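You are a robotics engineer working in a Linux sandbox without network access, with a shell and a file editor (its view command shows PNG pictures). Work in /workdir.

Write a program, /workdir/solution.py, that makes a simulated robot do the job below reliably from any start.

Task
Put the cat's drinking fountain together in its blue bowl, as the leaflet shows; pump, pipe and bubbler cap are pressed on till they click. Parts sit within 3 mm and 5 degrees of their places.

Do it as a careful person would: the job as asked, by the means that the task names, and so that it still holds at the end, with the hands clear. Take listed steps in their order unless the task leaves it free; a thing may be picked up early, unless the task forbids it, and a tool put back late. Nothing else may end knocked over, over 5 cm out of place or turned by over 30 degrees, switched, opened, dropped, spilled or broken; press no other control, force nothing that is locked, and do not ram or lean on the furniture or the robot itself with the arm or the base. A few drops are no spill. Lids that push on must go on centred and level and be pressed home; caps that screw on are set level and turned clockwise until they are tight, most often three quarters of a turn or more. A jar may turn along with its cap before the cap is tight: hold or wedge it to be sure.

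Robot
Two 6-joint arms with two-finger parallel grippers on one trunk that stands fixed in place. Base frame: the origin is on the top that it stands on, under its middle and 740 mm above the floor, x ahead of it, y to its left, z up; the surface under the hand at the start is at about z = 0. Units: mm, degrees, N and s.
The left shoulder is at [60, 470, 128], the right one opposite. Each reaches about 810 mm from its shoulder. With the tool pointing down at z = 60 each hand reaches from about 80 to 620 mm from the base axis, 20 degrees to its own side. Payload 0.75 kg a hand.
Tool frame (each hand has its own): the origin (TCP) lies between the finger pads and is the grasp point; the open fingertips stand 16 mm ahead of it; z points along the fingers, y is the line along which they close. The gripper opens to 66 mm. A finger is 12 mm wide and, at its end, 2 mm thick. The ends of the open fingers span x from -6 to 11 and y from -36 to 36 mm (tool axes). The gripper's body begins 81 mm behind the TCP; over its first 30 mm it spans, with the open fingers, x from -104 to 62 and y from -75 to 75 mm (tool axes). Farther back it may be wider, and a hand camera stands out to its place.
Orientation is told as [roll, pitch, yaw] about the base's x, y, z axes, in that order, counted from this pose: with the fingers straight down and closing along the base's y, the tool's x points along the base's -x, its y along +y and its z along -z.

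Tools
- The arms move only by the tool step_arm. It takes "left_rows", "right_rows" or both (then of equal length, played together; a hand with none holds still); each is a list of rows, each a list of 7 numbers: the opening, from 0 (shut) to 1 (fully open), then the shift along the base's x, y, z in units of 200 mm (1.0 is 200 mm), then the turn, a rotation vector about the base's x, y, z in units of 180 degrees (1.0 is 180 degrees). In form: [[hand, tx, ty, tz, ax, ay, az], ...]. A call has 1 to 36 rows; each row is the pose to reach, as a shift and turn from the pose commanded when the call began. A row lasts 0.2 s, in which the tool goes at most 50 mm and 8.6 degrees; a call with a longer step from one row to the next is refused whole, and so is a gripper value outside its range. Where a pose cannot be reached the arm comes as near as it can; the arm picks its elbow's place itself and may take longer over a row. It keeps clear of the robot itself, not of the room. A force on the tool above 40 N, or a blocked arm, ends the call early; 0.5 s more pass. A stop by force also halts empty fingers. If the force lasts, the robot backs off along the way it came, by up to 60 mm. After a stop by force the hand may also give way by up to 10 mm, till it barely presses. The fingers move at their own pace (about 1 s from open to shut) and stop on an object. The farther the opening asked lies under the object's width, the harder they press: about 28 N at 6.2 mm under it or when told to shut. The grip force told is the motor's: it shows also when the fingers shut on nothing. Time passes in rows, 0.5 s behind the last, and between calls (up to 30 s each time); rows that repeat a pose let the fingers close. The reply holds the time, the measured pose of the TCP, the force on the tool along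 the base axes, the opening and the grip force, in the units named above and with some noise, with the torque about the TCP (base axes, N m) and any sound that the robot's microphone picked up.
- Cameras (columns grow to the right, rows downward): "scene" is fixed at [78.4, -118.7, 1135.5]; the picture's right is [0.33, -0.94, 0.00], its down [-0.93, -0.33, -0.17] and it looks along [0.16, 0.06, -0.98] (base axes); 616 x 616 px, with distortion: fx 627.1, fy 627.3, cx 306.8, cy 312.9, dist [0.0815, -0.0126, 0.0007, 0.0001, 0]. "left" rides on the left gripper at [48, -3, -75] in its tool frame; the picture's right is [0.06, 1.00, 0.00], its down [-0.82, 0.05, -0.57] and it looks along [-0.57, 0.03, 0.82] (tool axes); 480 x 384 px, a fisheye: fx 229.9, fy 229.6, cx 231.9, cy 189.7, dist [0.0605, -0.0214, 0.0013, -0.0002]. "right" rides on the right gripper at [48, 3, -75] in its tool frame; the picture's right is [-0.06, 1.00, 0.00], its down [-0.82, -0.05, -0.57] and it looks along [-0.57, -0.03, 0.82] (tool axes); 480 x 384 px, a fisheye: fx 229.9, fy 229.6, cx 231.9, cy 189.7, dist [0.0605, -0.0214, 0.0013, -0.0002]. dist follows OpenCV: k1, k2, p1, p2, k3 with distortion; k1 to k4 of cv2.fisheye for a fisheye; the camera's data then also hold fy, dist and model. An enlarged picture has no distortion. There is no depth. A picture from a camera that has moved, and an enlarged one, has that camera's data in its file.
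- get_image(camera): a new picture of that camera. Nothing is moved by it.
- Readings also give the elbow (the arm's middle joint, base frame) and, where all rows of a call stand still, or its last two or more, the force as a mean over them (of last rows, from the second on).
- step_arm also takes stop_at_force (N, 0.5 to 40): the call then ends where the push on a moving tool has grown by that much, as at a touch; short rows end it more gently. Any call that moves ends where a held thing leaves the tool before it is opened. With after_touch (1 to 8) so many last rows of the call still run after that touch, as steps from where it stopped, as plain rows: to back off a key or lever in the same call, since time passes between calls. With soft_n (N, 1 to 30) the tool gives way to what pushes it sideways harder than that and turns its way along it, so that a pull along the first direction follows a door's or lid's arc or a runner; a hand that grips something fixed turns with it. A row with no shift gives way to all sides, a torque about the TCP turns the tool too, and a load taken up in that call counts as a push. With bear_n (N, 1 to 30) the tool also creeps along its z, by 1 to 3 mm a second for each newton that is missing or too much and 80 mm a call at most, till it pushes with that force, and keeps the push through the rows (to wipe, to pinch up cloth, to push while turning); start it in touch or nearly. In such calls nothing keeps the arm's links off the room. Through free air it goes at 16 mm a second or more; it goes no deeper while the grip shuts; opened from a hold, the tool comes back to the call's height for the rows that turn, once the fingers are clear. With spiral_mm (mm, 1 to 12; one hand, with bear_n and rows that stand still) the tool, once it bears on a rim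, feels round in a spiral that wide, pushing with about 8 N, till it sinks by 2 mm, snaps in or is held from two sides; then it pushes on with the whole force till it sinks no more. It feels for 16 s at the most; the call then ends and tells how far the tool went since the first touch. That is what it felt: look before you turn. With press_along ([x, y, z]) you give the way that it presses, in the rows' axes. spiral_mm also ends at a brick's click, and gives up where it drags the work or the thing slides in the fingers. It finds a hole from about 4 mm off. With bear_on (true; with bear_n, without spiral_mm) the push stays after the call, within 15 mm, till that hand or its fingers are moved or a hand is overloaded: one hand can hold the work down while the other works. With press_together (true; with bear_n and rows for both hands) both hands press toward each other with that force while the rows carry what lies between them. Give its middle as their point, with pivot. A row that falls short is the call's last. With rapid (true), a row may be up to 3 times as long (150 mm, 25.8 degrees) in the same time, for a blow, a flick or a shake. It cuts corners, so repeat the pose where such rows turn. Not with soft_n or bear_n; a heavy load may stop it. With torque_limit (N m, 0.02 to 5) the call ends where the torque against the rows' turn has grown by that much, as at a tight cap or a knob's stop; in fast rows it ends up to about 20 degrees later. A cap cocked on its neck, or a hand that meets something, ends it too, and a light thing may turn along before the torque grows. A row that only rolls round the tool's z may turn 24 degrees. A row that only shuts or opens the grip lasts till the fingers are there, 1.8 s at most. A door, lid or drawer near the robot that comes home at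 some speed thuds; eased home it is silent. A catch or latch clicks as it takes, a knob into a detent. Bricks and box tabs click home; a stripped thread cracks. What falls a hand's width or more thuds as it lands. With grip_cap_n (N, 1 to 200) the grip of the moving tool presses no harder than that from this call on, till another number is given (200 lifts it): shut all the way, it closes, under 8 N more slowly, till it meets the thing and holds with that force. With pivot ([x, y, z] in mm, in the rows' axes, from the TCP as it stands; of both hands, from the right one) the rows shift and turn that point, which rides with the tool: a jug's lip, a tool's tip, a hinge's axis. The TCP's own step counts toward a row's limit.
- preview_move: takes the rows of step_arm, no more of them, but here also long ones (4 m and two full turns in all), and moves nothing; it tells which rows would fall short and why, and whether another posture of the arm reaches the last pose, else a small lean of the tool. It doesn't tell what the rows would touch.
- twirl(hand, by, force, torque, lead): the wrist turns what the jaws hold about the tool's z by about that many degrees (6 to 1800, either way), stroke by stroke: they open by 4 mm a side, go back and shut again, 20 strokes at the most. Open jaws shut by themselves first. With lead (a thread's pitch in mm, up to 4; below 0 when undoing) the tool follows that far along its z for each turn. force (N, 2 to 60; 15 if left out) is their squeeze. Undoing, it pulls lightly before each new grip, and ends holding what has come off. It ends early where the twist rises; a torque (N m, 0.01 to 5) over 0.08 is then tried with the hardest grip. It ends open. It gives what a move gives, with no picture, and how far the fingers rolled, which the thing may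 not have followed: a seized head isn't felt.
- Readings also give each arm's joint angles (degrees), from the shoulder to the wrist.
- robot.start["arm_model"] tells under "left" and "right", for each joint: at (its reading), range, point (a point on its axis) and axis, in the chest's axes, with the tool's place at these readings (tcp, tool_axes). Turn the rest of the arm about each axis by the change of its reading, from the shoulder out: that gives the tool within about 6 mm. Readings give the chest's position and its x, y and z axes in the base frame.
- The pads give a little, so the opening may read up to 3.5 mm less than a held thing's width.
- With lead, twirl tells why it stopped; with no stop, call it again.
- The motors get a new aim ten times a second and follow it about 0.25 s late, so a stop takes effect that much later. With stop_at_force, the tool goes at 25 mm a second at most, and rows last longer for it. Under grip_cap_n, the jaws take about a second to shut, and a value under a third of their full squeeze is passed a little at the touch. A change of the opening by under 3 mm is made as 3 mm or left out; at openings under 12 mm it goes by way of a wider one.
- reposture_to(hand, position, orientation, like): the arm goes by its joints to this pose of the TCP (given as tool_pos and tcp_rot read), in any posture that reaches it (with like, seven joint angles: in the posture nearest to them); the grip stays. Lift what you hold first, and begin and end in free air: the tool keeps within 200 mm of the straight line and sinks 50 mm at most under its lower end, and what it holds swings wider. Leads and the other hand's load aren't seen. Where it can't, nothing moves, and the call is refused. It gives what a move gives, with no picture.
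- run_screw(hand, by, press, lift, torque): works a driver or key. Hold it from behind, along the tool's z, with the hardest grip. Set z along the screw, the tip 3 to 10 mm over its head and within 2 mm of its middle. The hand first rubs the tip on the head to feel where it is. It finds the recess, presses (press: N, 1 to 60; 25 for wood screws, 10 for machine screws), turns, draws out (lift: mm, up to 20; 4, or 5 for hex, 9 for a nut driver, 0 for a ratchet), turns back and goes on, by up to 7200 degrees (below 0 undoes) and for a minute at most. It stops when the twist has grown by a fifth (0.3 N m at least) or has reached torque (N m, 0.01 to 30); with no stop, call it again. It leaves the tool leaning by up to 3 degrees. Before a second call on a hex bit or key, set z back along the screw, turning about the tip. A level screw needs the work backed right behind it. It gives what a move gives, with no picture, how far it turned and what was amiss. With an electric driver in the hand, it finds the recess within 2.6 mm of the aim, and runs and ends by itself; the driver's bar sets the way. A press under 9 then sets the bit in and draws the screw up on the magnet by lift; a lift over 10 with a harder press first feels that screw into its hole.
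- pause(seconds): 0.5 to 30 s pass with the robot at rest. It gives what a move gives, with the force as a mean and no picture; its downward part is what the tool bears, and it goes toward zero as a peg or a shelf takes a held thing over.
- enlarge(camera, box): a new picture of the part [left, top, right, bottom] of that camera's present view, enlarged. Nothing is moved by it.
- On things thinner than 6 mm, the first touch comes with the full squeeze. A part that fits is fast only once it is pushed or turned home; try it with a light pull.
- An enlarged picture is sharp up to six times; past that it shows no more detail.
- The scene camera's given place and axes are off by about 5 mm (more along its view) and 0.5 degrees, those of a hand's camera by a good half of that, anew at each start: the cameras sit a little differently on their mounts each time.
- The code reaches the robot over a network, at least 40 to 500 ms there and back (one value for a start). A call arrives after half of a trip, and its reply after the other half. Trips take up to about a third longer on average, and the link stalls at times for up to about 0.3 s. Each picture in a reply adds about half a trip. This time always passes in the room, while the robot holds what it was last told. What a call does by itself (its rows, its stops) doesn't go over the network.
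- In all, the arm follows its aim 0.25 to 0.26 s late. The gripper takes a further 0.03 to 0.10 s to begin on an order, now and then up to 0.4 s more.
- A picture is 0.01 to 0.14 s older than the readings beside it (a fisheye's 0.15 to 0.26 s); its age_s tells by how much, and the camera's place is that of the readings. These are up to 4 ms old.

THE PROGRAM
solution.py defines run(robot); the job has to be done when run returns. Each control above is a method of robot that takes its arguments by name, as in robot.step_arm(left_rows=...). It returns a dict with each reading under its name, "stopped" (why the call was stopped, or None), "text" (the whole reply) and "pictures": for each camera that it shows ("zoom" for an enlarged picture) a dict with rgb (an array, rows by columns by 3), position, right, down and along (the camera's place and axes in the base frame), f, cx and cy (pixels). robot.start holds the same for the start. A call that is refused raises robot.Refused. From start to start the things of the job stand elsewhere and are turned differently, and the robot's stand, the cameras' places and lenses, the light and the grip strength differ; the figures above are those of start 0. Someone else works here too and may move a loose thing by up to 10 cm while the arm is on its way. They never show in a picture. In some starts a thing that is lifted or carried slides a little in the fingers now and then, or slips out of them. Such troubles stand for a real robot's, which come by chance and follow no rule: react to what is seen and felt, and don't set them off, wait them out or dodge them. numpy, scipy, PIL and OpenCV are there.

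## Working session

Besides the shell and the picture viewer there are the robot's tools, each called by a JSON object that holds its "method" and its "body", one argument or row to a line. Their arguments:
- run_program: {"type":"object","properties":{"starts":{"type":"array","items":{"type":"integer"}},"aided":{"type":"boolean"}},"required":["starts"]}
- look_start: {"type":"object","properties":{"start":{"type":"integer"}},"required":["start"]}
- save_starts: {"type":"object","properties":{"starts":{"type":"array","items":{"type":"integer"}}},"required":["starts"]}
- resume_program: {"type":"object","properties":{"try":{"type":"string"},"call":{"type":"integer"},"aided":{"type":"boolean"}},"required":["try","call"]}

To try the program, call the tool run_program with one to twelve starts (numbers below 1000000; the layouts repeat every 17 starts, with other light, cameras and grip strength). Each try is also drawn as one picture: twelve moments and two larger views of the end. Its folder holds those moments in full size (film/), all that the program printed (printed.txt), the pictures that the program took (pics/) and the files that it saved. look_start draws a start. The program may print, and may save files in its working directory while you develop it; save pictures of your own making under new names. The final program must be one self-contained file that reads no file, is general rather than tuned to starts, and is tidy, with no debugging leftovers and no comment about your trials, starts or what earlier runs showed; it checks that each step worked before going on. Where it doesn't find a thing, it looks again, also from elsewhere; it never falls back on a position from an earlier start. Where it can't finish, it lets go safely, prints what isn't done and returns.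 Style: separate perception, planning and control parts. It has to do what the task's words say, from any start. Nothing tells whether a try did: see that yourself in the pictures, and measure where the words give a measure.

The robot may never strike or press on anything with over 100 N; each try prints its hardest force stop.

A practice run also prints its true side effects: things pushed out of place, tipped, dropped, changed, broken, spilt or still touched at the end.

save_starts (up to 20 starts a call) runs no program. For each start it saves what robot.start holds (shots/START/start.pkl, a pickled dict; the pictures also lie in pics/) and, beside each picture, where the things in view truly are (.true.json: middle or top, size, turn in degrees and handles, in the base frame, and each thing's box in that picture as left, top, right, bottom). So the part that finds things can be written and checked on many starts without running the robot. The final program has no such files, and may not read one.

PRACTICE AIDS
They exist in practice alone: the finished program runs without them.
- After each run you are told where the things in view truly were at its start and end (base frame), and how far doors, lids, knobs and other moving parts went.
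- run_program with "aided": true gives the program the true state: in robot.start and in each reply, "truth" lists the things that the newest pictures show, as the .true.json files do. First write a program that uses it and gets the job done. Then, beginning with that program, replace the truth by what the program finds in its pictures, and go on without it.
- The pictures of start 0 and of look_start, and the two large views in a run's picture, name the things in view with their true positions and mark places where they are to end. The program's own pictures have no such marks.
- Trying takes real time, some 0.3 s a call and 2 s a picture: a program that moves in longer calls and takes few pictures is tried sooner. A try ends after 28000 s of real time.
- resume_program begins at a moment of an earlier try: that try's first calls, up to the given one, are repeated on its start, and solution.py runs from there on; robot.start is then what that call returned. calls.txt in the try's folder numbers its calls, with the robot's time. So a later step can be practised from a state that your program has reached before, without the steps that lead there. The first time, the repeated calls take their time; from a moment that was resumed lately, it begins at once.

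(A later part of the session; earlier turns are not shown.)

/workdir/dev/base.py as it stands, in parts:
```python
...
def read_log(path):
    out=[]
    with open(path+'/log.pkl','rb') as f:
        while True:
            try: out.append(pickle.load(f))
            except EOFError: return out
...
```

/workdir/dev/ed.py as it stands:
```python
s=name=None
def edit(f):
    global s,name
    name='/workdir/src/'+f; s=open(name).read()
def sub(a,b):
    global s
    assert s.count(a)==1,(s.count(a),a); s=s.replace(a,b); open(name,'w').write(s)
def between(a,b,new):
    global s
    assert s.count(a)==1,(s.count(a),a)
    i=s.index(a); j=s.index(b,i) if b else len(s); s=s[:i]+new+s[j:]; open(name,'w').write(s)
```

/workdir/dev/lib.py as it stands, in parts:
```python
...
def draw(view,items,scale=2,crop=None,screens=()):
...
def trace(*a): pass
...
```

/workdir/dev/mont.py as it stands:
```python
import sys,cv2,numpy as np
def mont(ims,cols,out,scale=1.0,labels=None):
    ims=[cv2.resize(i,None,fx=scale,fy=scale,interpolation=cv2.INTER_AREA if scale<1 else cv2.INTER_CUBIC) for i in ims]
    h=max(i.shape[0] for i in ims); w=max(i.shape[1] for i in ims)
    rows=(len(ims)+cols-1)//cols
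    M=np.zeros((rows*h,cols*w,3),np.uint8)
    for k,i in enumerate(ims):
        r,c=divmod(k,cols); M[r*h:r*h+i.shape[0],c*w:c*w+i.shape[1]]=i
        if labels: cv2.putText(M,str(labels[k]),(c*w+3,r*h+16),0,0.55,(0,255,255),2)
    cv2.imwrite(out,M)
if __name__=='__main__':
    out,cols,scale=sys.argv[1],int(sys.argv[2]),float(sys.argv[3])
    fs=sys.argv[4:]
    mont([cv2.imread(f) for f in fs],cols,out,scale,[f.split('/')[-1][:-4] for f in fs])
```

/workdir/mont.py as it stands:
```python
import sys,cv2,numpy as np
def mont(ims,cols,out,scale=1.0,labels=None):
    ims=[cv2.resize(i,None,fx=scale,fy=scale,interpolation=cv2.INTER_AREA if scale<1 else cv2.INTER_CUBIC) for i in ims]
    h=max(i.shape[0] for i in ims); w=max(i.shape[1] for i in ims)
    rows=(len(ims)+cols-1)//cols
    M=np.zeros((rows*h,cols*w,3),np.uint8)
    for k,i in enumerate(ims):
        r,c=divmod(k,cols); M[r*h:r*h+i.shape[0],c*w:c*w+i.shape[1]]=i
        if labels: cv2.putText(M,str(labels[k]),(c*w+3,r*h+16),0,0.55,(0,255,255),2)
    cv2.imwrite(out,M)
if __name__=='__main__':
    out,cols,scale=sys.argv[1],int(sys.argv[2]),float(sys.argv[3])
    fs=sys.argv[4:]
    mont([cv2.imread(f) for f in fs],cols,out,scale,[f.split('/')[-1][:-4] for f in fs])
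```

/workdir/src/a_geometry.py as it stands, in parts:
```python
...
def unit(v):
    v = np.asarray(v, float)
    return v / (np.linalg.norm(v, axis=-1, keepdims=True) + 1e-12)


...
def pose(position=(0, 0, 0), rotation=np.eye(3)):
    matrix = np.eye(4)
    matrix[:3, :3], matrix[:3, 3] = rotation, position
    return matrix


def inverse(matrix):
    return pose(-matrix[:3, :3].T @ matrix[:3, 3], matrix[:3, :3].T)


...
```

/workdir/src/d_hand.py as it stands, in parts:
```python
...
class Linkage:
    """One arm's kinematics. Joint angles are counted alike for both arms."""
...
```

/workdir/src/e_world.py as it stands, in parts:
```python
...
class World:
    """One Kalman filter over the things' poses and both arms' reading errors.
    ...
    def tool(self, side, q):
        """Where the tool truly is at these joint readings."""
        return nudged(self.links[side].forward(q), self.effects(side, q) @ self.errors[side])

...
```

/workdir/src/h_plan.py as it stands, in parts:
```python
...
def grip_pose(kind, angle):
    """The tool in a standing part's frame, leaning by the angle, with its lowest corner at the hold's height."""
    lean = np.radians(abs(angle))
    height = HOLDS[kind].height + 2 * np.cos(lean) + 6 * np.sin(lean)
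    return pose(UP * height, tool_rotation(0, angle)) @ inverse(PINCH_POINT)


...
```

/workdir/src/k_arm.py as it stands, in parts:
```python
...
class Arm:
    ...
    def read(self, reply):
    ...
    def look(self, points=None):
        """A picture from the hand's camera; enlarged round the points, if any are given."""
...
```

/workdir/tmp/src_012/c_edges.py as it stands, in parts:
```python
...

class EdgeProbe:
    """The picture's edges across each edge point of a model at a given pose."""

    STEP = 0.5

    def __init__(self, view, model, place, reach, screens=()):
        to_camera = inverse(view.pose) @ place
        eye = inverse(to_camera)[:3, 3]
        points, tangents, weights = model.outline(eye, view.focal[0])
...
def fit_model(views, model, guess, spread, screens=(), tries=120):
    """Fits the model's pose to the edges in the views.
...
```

View /workdir/tmp/a.png

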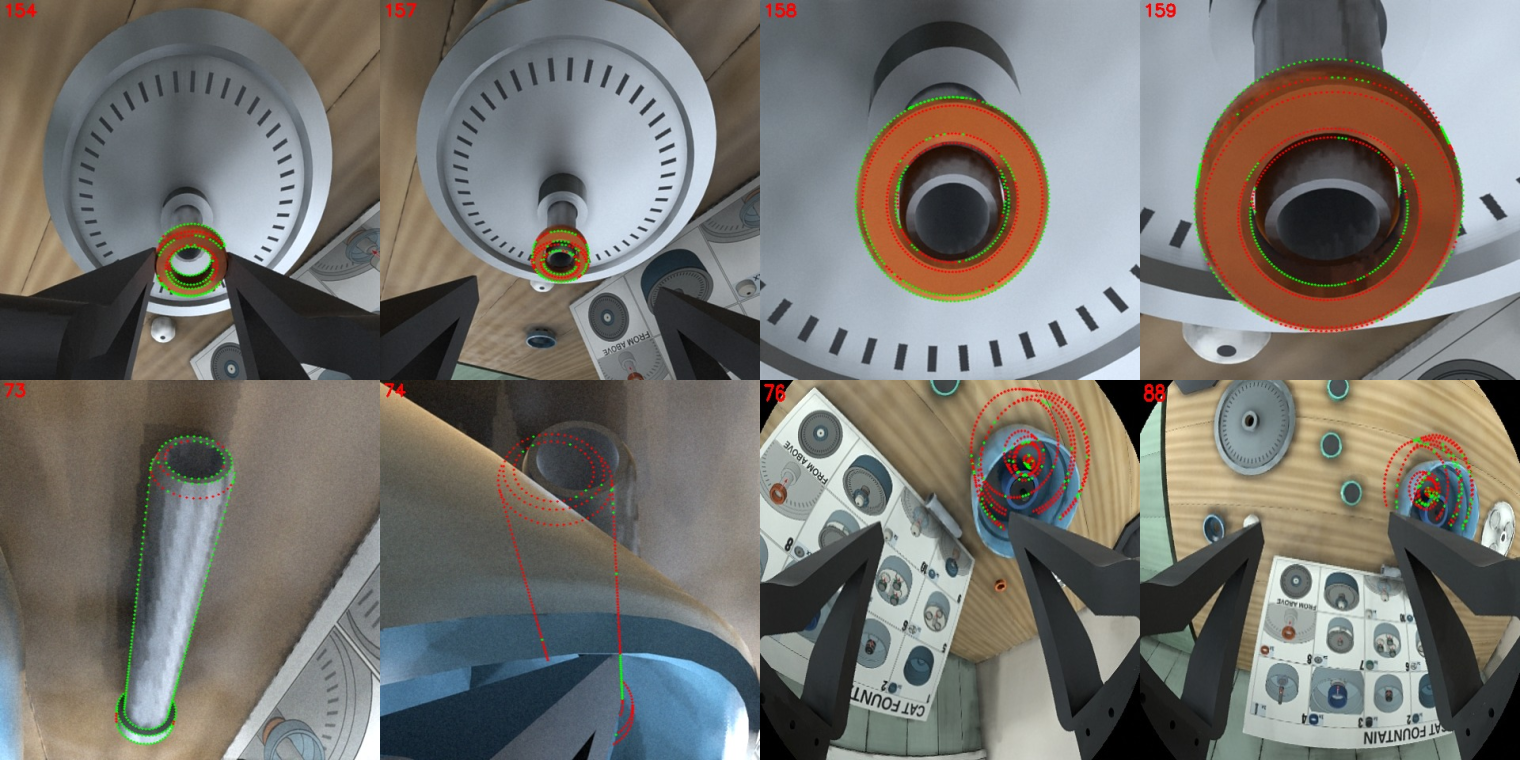

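View /workdir/runs/015_start44/film.png

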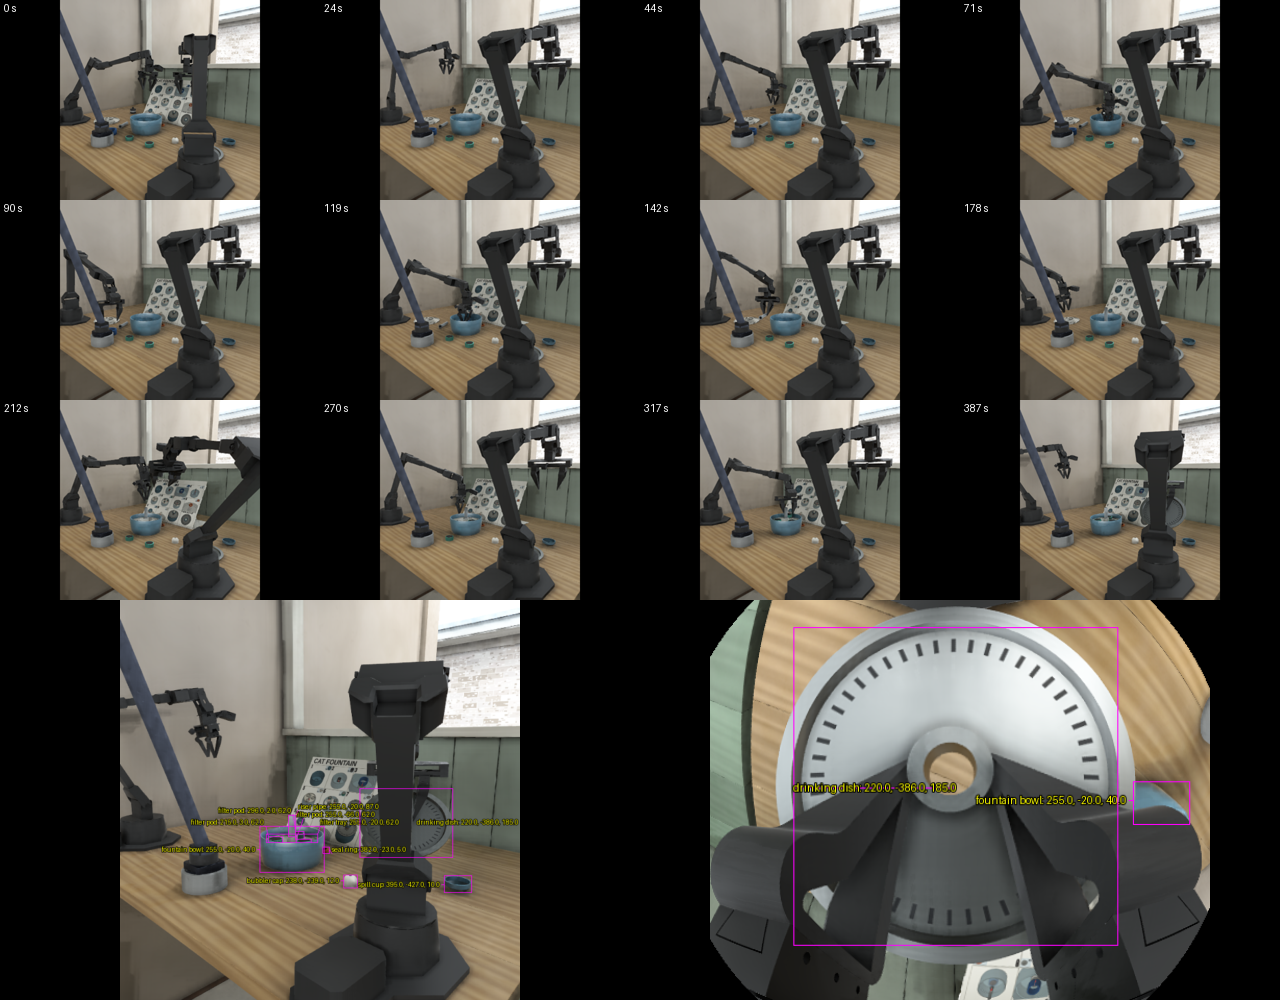

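```bash
cd /workdir/dev; python - <<'EOF'
import cv2,numpy as np
from mont import mont
mont([cv2.resize(cv2.imread(f'../runs/{r}/snap/{n:03d}.jpg'),(460,460),interpolation=cv2.INTER_AREA) for r,n in (('015_start50',151),('012_start41',145),('011_start35',61))],3,'../tmp/a.png')
from lib import *
import glob
for d in sorted(glob.glob('/workdir/runs/01[245]_*')):
    L=read_log(d); o=[]
    for s,sg in (('left',1),('right',-1)):
        q=np.array([e[2][s+'_joint angles'][:2] for e in L if s+'_joint angles' in e[2]]); back=-300*np.sin(np.radians(q[:,1]))
        o.append('%s out %.0f back %.0f'%(s[0],(back*np.sin(np.radians(q[:,0]))).max(),(back*np.cos(np.radians(q[:,0]))).max()))
    print(d[-7:],int(d[-2:])%17,*o,end=' | ')
EOF
```

```text
start35 1 l out 43 back 143 r out 45 back 143 | start36 2 l out 147 back 143 r out 79 back 145 | start37 3 l out 134 back 144 r out 107 back 144 | start39 5 l out 144 back 152 r out 141 back 144 | start40 6 l out 43 back 170 r out 92 back 147 | start41 7 l out 141 back 143 r out 122 back 141 | start42 8 l out 107 back 144 r out 150 back 142 | start43 9 l out 168 back 143 r out 125 back 144 | start35 1 l out 44 back 142 r out 46 back 143 | start36 2 l out 147 back 143 r out 77 back 143 | start40 6 l out 158 back 168 r out 91 back 145 | start41 7 l out 141 back 142 r out 119 back 141 | start44 10 l out 121 back 142 r out 184 back 152 | start45 11 l out 149 back 143 r out 114 back 147 | start46 12 l out 40 back 142 r out 41 back 141 | start47 13 l out 114 back 142 r out 127 back 142 | start48 14 l out 139 back 143 r out 88 back 145 | start49 15 l out 136 back 143 r out 109 back 144 | start50 16 l out 162 back 141 r out 117 back 144 | start52 1 l out 170 back 153 r out 125 back 147 | 
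```

View /workdir/tmp/a.png

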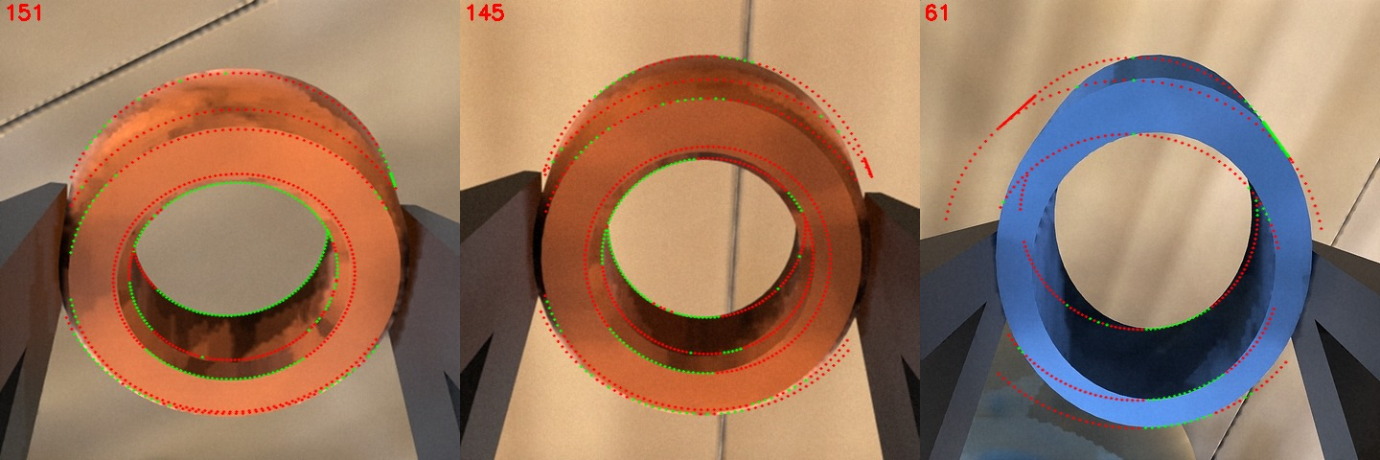

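```bash
cd /workdir/dev; export OMP_NUM_THREADS=1; python - <<'EOF'
from ed import *
edit('c_edges.py')
sub('''class EdgeProbe:''','''class Pinched(Model):
    """A soft part that is squeezed oval, by so much along a direction of its own."""

    BULGE = 0.9

    def __init__(self, shape, direction, squeeze):
        super().__init__([(shape, pose())])
        across = np.cross(UP, direction)
        self.give = squeeze / 2 * (self.BULGE * np.outer(across, across) - np.outer(direction, direction))

    def outline(self, eye, focal):
        points, tangents, weights = super().outline(eye, focal)
        return points + unit(points * [1, 1, 0]) @ self.give, tangents, weights


class EdgeProbe:''')
EOF
cat > t21.py <<'EOF'
from lib import *
import glob
class F:
    def enlarge(s,**k): return s.r
ims=[]
for d in sorted(glob.glob('/workdir/runs/01[45]_*')):
    L=read_log(d); S=L[0][2]; f=F(); f.start=S; w=World({s:Linkage(S['arm_model'][s],np.array(S['chest position'])) for s in SIDES}); arms={}
    for i,e in enumerate(L):
        if e[0]!='enlarge' or L[i-1][0]!='step_arm' or i<5: continue
        s=e[1]['camera']; r=L[i-1][2]; g=r[s+'_finger_gap']; k=L[i-1][1].get(s+'_rows')
        if not k or len(k)<4 or k[-1][3]<0.22 or abs(k[-1][1])+abs(k[-1][2])>0.06: continue
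        o=k[-1][0]*66; kind='ring' if 29<o<31 else 'sleeve' if 54.5<o<57 else None
        if not kind: continue
        a=arms.setdefault(s,None) or Arm(f,s,w,Counter()); arms[s]=a; a.read(r); f.r=e[2]; v=a.look(np.array([[0,0,0.]]))
        T=a.tool; lean=np.degrees(np.arctan2(-T[2,0],-T[2,2])); tr=[l.split() for l in open(d+'/trace.txt') if l.startswith('===== '+kind)][0]
        P=inverse(grip_pose(kind,float(tr[3]))); out=[]
        for b,sq in ((0,0),(0,1),(0.5,1),(0.9,1),(0.9,0.7)):
            Pinched.BULGE=b; m=Pinched(SHAPES[kind],P[1,:3],sq*(HOLDS[kind].width-g))
            ft=fit_model([v],m,v.tool@P,[2,2,2,3,3,1],tries=200); dd=(inverse(P)@inverse(v.tool)@ft.pose)[:3,3]
            out.append('%.2f %s'%(ft.support,dd.round(1)))
            if (b,sq)==(0.9,1): ims.append(draw(v,[(m,ft.pose)],1,380))
        print(d[-2:],kind,g,*out,sep=' | ')
mont(ims[:4],4,'../tmp/a.png')
EOF
python t21.py | sed -e 's/\[ */[/g; s/  */ /g; s/\. / /g; s/\.\]/]/g'
```

```text
35 | sleeve | 53.8 | 0.36 [0.3 1.6 0.5] | 0.37 [0.5 -0.6 -0.2] | 0.29 [-0.6 -1.1 -0.5] | 0.27 [-0.7 -1.6 -1.9] | 0.32 [0.1 1.2 -0.6]
36 | sleeve | 55.4 | 0.43 [0.9 1.4 0.8] | 0.59 [0.9 0.7 0.6] | 0.37 [1.1 0.9 -0.8] | 0.34 [1.8 0.6 2.2] | 0.47 [1.2 0.7 -1.4]
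36 | ring | 30.4 | 0.36 [0.9 0.2 2.4] | 0.34 [-1.7 0.4 4.3] | 0.35 [-1.9 0.4 4.5] | 0.35 [-1.9 0.4 4.5] | 0.37 [-0.6 0.3 3.5]
40 | sleeve | 56.5 | 0.46 [2.4 0.2 -11.3] | 0.49 [1.3 0.2 -9.3] | 0.37 [0.9 0.7 -9 ] | 0.35 [1.9 0.2 -7.3] | 0.46 [2 0.2 -8.8]
40 | ring | 29.0 | 0.25 [0.2 0.4 -1.2] | 0.23 [-1.1 0.2 0.8] | 0.22 [-1.2 0.2 0.5] | 0.21 [-0.8 0.2 0 ] | 0.25 [-0.7 0.3 -0.2]
41 | sleeve | 55.1 | 0.37 [0.3 1.2 -0.1] | 0.45 [-0.5 0.3 0.9] | 0.34 [1.2 -0.6 -2.4] | 0.32 [0.6 0.2 5 ] | 0.41 [0.8 0.3 1.4]
41 | ring | 29.6 | 0.27 [-0.4 -0.1 -0.3] | 0.35 [-1 0.3 0.9] | 0.27 [-0.1 0.2 -1.1] | 0.25 [-0.8 0.3 -0.3] | 0.30 [-0.1 0.6 -1.4]
44 | sleeve | 56.2 | 0.34 [1.9 -0.6 -0.6] | 0.66 [1.6 0.3 -0.2] | 0.44 [1.6 0.3 -0.6] | 0.38 [1.5 0.5 -0.8] | 0.51 [2.2 0.5 -1.4]
45 | sleeve | 54.4 | 0.37 [0.5 -1 -1.6] | 0.38 [0.6 -1 -2.2] | 0.37 [0.4 -0 4 ] | 0.27 [-0.5 -1.7 -3.4] | 0.36 [0.2 0.6 -2.4]
45 | ring | 29.2 | 0.28 [1 -0.1 -1.4] | 0.29 [0.6 0.2 -0.5] | 0.25 [0.5 0.6 -0.9] | 0.24 [-1 -0.7 -0.2] | 0.26 [2.2 0.4 -3.8]
46 | sleeve | 55.2 | 0.36 [-0.2 1.2 1.1] | 0.60 [-0.4 0.1 1.4] | 0.37 [0.4 -0 -0.3] | 0.37 [0.7 0.1 5.6] | 0.47 [0.1 0.4 -0.2]
47 | sleeve | 54.8 | 0.37 [1.4 1.7 1.2] | 0.61 [0.9 0.3 1.6] | 0.40 [1.6 0.3 3.4] | 0.33 [1.4 0.5 0 ] | 0.48 [1.4 0.7 0.1]
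47 | ring | 29.2 | 0.30 [0.9 0.8 -2 ] | 0.32 [-0.8 0.3 -0 ] | 0.28 [-1.5 0.3 0.3] | 0.28 [-1.6 0.3 0.3] | 0.33 [-0.1 0.4 -0.9]
48 | sleeve | 55.3 | 0.38 [0.5 0.1 -0.8] | 0.49 [-0.1 0.4 0.3] | 0.37 [0.1 -0.5 -1.4] | 0.32 [-0.2 1.2 -0.6] | 0.43 [0.2 0.9 -1 ]
48 | ring | 29.4 | 0.30 [0.9 0.1 -1.4] | 0.29 [0.5 0.3 -0.5] | 0.25 [0.1 0.3 -0.4] | 0.24 [0.3 0.5 -1.1] | 0.26 [1.5 0.8 -2.7]
49 | sleeve | 55.7 | 0.06 [1.2 2.8 1 ] | 0.07 [2.2 1.5 0.5] | 0.07 [-2.1 1.5 3 ] | 0.06 [2.7 1.9 0.1] | 0.07 [-1.6 1.5 2.2]
49 | sleeve | 55.2 | 0.46 [2.4 0.6 -0.6] | 0.36 [1.1 1.2 1.1] | 0.29 [1.2 -0.1 0.7] | 0.28 [0.7 0.3 5.5] | 0.34 [0.9 0.5 0.9]
49 | ring | 29.3 | 0.23 [0.9 0.2 -0 ] | 0.24 [-0.4 0.6 1.6] | 0.20 [-0.8 0.4 1.8] | 0.19 [-1.1 0.5 1.8] | 0.24 [-0.5 0.4 1.4]
50 | sleeve | 55.9 | 0.38 [0.4 -0.7 -0.3] | 0.65 [0.4 0.3 -0.3] | 0.42 [0.2 0.5 -0.7] | 0.40 [-0.4 0.7 -0.7] | 0.56 [0.9 0.6 -1.8]
50 | ring | 30.2 | 0.33 [1.4 0.5 -1.3] | 0.30 [-0.6 0.5 1.6] | 0.28 [-0 0.2 0.7] | 0.26 [-0.3 0.6 0.8] | 0.32 [-0.1 0.4 0.6]
52 | sleeve | 53.8 | 0.36 [1 -0.5 -1.7] | 0.34 [1 1.5 -1.9] | 0.29 [0.3 0.4 -2.3] | 0.27 [-1.3 -1.6 -2.3] | 0.34 [1.3 0.4 3.1]
52 | ring | 29.4 | 0.25 [3 0.5 -0.1] | 0.29 [1.3 0.1 2.1] | 0.27 [0.6 0.1 2.6] | 0.23 [3.7 -0.5 -1.3] | 0.28 [2.3 0.2 0.8]
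```

```bash
cd /workdir; wc -l src/*.py; cat dev/build.sh dev/ed.py; cat src/a_geometry.py src/b_shapes.py
```

```text
  113 src/a_geometry.py
  123 src/b_shapes.py
  232 src/c_edges.py
  105 src/d_hand.py
  154 src/e_world.py
  155 src/f_find.py
  306 src/h_plan.py
  229 src/k_arm.py
  170 src/l_scout.py
  376 src/m_job.py
 1963 total
#!/bin/bash
cd /workdir
cat src/[a-z]_*.py | grep -v '# dev$' | sed 's/  # final$//' > solution.py
python -m pyflakes solution.py 2>/dev/null; python -c "import ast;ast.parse(open('solution.py').read())"; wc solution.py; awk 'length>120' solution.py | wc -l
s=name=None
def edit(f):
    global s,name
    name='/workdir/src/'+f; s=open(name).read()
def sub(a,b):
    global s
    assert s.count(a)==1,(s.count(a),a); s=s.replace(a,b); open(name,'w').write(s)
def between(a,b,new):
    global s
    assert s.count(a)==1,(s.count(a),a)
    i=s.index(a); j=s.index(b,i) if b else len(s); s=s[:i]+new+s[j:]; open(name,'w').write(s)
"""Puts the cat's drinking fountain together in its bowl, in the order of the leaflet."""
import re
from collections import Counter
from itertools import chain, islice, product

import cv2
import numpy as np
from scipy import ndimage
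from scipy.linalg import block_diag
from scipy.spatial.transform import Rotation

# ======================================================================================
# Geometry. Lengths are in mm, angles in degrees, poses are 4 x 4 matrices.
# ======================================================================================

UP = np.array([0.0, 0.0, 1.0])
TOOL_DOWN = np.diag([-1.0, 1.0, -1.0])


def unit(v):
    v = np.asarray(v, float)
    return v / (np.linalg.norm(v, axis=-1, keepdims=True) + 1e-12)


def rot_y(angle):
    c, s = np.cos(np.radians(angle)), np.sin(np.radians(angle))
    return np.array([[c, 0, s], [0, 1.0, 0], [-s, 0, c]])


def rot_z(angle):
    c, s = np.cos(np.radians(angle)), np.sin(np.radians(angle))
    return np.array([[c, -s, 0], [s, c, 0], [0, 0, 1.0]])


def rot_vec(vector):
    return Rotation.from_rotvec(vector, degrees=True).as_matrix()


def vec_of(rotation):
    return Rotation.from_matrix(rotation).as_rotvec(degrees=True)


def angle_between(a, b):
    return float(np.degrees(np.arccos(np.clip(unit(a) @ unit(b), -1, 1))))


def rot_between(a, b):
    """The shortest turn that takes direction a to direction b."""
    return rot_vec(unit(np.cross(a, b) + [1e-12, 0, 0]) * angle_between(a, b))


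def bearing(v):
    return float(np.degrees(np.arctan2(v[1], v[0])))


def pose(position=(0, 0, 0), rotation=np.eye(3)):
    matrix = np.eye(4)
    matrix[:3, :3], matrix[:3, 3] = rotation, position
    return matrix


def inverse(matrix):
    return pose(-matrix[:3, :3].T @ matrix[:3, 3], matrix[:3, :3].T)


def apply(matrix, points):
    return np.asarray(points, float) @ matrix[:3, :3].T + matrix[:3, 3]


def shifted(matrix, shift):
    return pose(matrix[:3, 3] + shift, matrix[:3, :3])


def spun(matrix, spin):
    """The pose turned about its own z."""
    return matrix @ pose(rotation=rot_z(spin))


def twist(six):
    """A small pose change from three shifts and a rotation vector."""
    return pose(six[:3], rot_vec(six[3:]))


def six_of(matrix):
    return np.r_[matrix[:3, 3], vec_of(matrix[:3, :3])]


def nudged(matrix, six):
    """The pose shifted and turned about its own origin, in the base's axes."""
    return pose(matrix[:3, 3] + six[:3], rot_vec(six[3:]) @ matrix[:3, :3])


def difference(target, matrix):
    """The shift and turn, in the base's axes, that nudge the pose to the target."""
    return np.r_[target[:3, 3] - matrix[:3, 3], vec_of(target[:3, :3] @ matrix[:3, :3].T)]


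def carried(lever):
    """Maps a body's small shift and turn at one point to those at the end of the lever."""
    matrix = np.eye(6)
    matrix[:3, 3:] = np.radians(np.cross(np.eye(3), lever)).T
    return matrix


def circle(radius, height, count, centre=(0, 0)):
    a = np.arange(count) * 2 * np.pi / count
    return np.stack([centre[0] + radius * np.cos(a), centre[1] + radius * np.sin(a),
                     np.full(count, float(height))], 1)


def tool_rotation(heading, lean):
    """Fingers down and leaning toward the heading; the hand camera looks that way too."""
    return rot_z(heading) @ rot_y(-lean) @ TOOL_DOWN


# ======================================================================================
# The parts: bodies of revolution, standing on z = 0 as they are to be fitted.
# ======================================================================================

class Shape:
    """A cross-section of (radius, height, weight) corners, anticlockwise, and painted circles.

    The weight tells how well a corner shows where it does not lie on the outline.
    """

    def __init__(self, section, marks=(), fittings=()):
        section = np.array(section, float)
        self.start, self.end = section[:, :2], np.roll(section[:, :2], -1, 0)
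        faces = (self.end - self.start)[:, ::-1] * [1, -1]
        self.edges = [(*corner, np.array([faces[i - 1], faces[i]])) for i, corner in enumerate(section) if corner[0]]
        self.edges += [(*mark, np.zeros((2, 2))) for mark in marks]
        self.fittings = fittings
        self.radius, self.height = section[:, 0].max(), section[:, 1].max()

    def outline(self, eye, spacing):
        """Points, tangents and weights along the edges and the outline seen from the eye."""
        points, tangents, weights = [], [], []
        for radius, height, weight, faces in self.edges:
            ring = circle(radius, height, int(np.clip(2 * np.pi * radius / spacing, 14, 150)))
            sight = np.stack([ring[:, :2] @ eye[:2] / radius - radius, eye[2] - ring[:, 2]], 1)
            weight = np.where((sight @ faces.T).prod(1) < 0, max(weight, 1.0), weight)
            ring = ring[weight > 0]
            points.append(ring)
            tangents.append(unit(ring[:, [1, 0, 2]] * [-1, 1, 0]))
            weights.append(weight[weight > 0])
        reach, facing = np.hypot(eye[0], eye[1]) + 1e-9, np.arctan2(eye[1], eye[0])
        for (r0, z0), (r1, z1) in zip(self.start, self.end):
            if z1 - z0 < 2.6 or r0 == 0:
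                continue
            cosine = (r0 + (r1 - r0) / (z1 - z0) * (eye[2] - z0)) / reach
            if abs(cosine) >= 1:
                continue
            count = max(1, int((z1 - z0) / spacing))
            t = (np.arange(count)[:, None] + 0.5) / count
            for a in facing + np.arccos(cosine) * np.array([1, -1]):
                foot = np.array([r0 * np.cos(a), r0 * np.sin(a), z0])
                span = np.array([r1 * np.cos(a), r1 * np.sin(a), z1]) - foot
                points.append(foot + t * span)
                tangents.append(np.tile(unit(span), (count, 1)))
                weights.append(np.ones(count))
        for shape, place in self.fittings:
            p, t, w = shape.outline(eye - place, spacing)
            points.append(p + place)
            tangents.append(t)
            weights.append(w)
        return np.vstack(points), np.vstack(tangents), np.concatenate(weights)

    def hides(self, points, eye):
        """Which of the points this body hides from the eye."""
        ray = unit(eye - points)
        hidden = np.zeros(len(points), bool)
        middle = UP * self.height / 2 - points
        miss = np.linalg.norm(np.cross(middle, ray), axis=1)
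        near = miss < np.hypot(self.radius, self.height / 2)
        p, d = points[near, None, :], ray[near, None, :]
        (r0, z0), (r1, z1) = self.start.T, self.end.T
        flat = z0 == z1
        slope = (r1 - r0) / np.where(flat, 1, z1 - z0)
        base, growth = r0 + slope * (p[..., 2] - z0), slope * d[..., 2]
        a = d[..., 0] ** 2 + d[..., 1] ** 2 - growth ** 2
        b = p[..., 0] * d[..., 0] + p[..., 1] * d[..., 1] - base * growth
        c = p[..., 0] ** 2 + p[..., 1] ** 2 - base ** 2
        limit = np.linalg.norm(eye - p, axis=-1)
        with np.errstate(all="ignore"):
            t = (z0 - p[..., 2]) / d[..., 2]
            r = np.hypot(p[..., 0] + t * d[..., 0], p[..., 1] + t * d[..., 1])
            hit = flat & (t > 0.3) & (t < limit) & ((r - r0) * (r - r1) < 0)
            root = np.sqrt(b * b - a * c)
            for t in ((-b + root) / a, (-b - root) / a):
                z = p[..., 2] + t * d[..., 2]
                hit |= ~flat & (t > 0.3) & (t < limit) & ((z - z0) * (z - z1) < 0)
        hidden[near] = hit.any(1)
        for shape, place in self.fittings:
            hidden |= shape.hides(points - place, eye - place)
        return hidden

    def distance(self, points):
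        """How far the points are outside the body; negative inside."""
        flat = np.stack([np.hypot(points[:, 0], points[:, 1]), points[:, 2]], 1)[:, None] - self.start
        side = self.end - self.start
        t = np.clip((flat * side).sum(2) / (side * side).sum(1), 0, 1)
        distance = np.linalg.norm(flat - t[..., None] * side, axis=2).min(1)
        level = (flat[..., 1] < 0) != (flat[..., 1] < side[:, 1])
        beyond = (flat[..., 0] * side[:, 1] - flat[..., 1] * side[:, 0]) * side[:, 1] < 0
        distance *= 1 - (level & beyond).sum(1) % 2 * 2
        for shape, place in self.fittings:
            distance = np.minimum(distance, shape.distance(points - place))
        return distance


POCKET_CIRCLE, TRAY_FLOOR = 47.0, 3.0
POCKET = Shape([(23.8, 3, 0.4), (23.8, 9, 1), (22.0, 9, 0.7), (20.8, 7.8, 0.2), (20.8, 3.3, 0.4)])
POCKET_PLACES = circle(POCKET_CIRCLE, 0, 3)
SHAPES = {
    "bowl": Shape([(0, 0, 0), (80, 0, 0), (82.4, 4, 0), (87.4, 78, 0), (86.8, 80, 0), (83.7, 80, 0.4),
                   (81.6, 50, 0.7), (75.1, 50, 0.8), (74.1, 8, 0.5), (26.5, 8, 0.3), (26.5, 13.8, 1),
                   (23.9, 13.6, 0.8), (22.6, 12.2, 0), (22.6, 8, 0.1), (0, 8, 0)]),
    "pump": Shape([(0, 0, 0), (20.7, 0, 0), (22, 1.3, 1), (22, 32.4, 1), (20.5, 34, 0.5), (6, 34, 0.3),
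                   (6, 46, 0.4), (4.8, 48, 0.4), (0, 48, 0)], marks=[(22.2, 12, 1), (22.2, 24, 1)]),
    "sleeve": Shape([(22.9, 1.5, 0.5), (24.2, 0, 0), (29.5, 0, 1), (29.5, 26, 1), (22.9, 26, 1)]),
    "pipe": Shape([(7.4, 0, 0.7), (12, 0, 1), (12, 6, 1), (9, 6, 0.5), (9, 88.1, 0.5), (7.8, 90, 0.6),
                   (6.2, 90, 1), (6.2, 1.2, 0)]),
    "tray": Shape([(9.7, 1.7, 0.7), (11.2, 0, 0), (78, 0, 0), (79.5, 1.4, 0.7), (79.5, 8, 1), (76.5, 8, 1),
                   (76.5, 3, 0.3), (15, 3, 0.5), (15, 24, 1), (9.7, 24, 1)],
                  fittings=[(POCKET, place) for place in POCKET_PLACES]),
    "pod": Shape([(0, 0, 0), (19, 0, 0), (20, 1, 1), (20, 16, 1), (19, 17, 0.4), (0, 17, 0)],
                 marks=[(16.5, 17.05, 1.5)]),
    "dish": Shape([(9.7, 1.7, 0.7), (11.2, 0, 0), (78, 0, 0), (82, 5, 0), (89, 5, 0), (89, 8, 0.7), (78.3, 8, 1),
                   (75.5, 3, 0.5), (16, 3, 0.7), (16, 20, 1), (9.7, 20, 1.5)]),
    "ring": Shape([(9.4, 1.2, 0.5), (10.8, 0, 0), (14.8, 0, 0), (16, 1.2, 1), (16, 8.8, 1), (14.8, 10, 0.4),
                   (10.8, 10, 0.5), (9.4, 8.8, 1)]),
    "cup": Shape([(9.7, 1.6, 0.7), (11.2, 0, 0), (20, 0, 0), (21, 1.4, 0.3), (29, 10, 1), (29, 20, 1), (26, 20, 1),
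                  (26, 10, 0.6), (20, 4, 0.6), (9.7, 4, 1)]),
    "cap": Shape([(9.3, 0, 0), (16, 0, 1), (16, 15, 0.2), (12.2, 20, 0), (7, 22.3, 0), (3.5, 23, 1.5),
                  (0, 23, 0), (0, 14, 0), (9.3, 14, 0)]),
}
```

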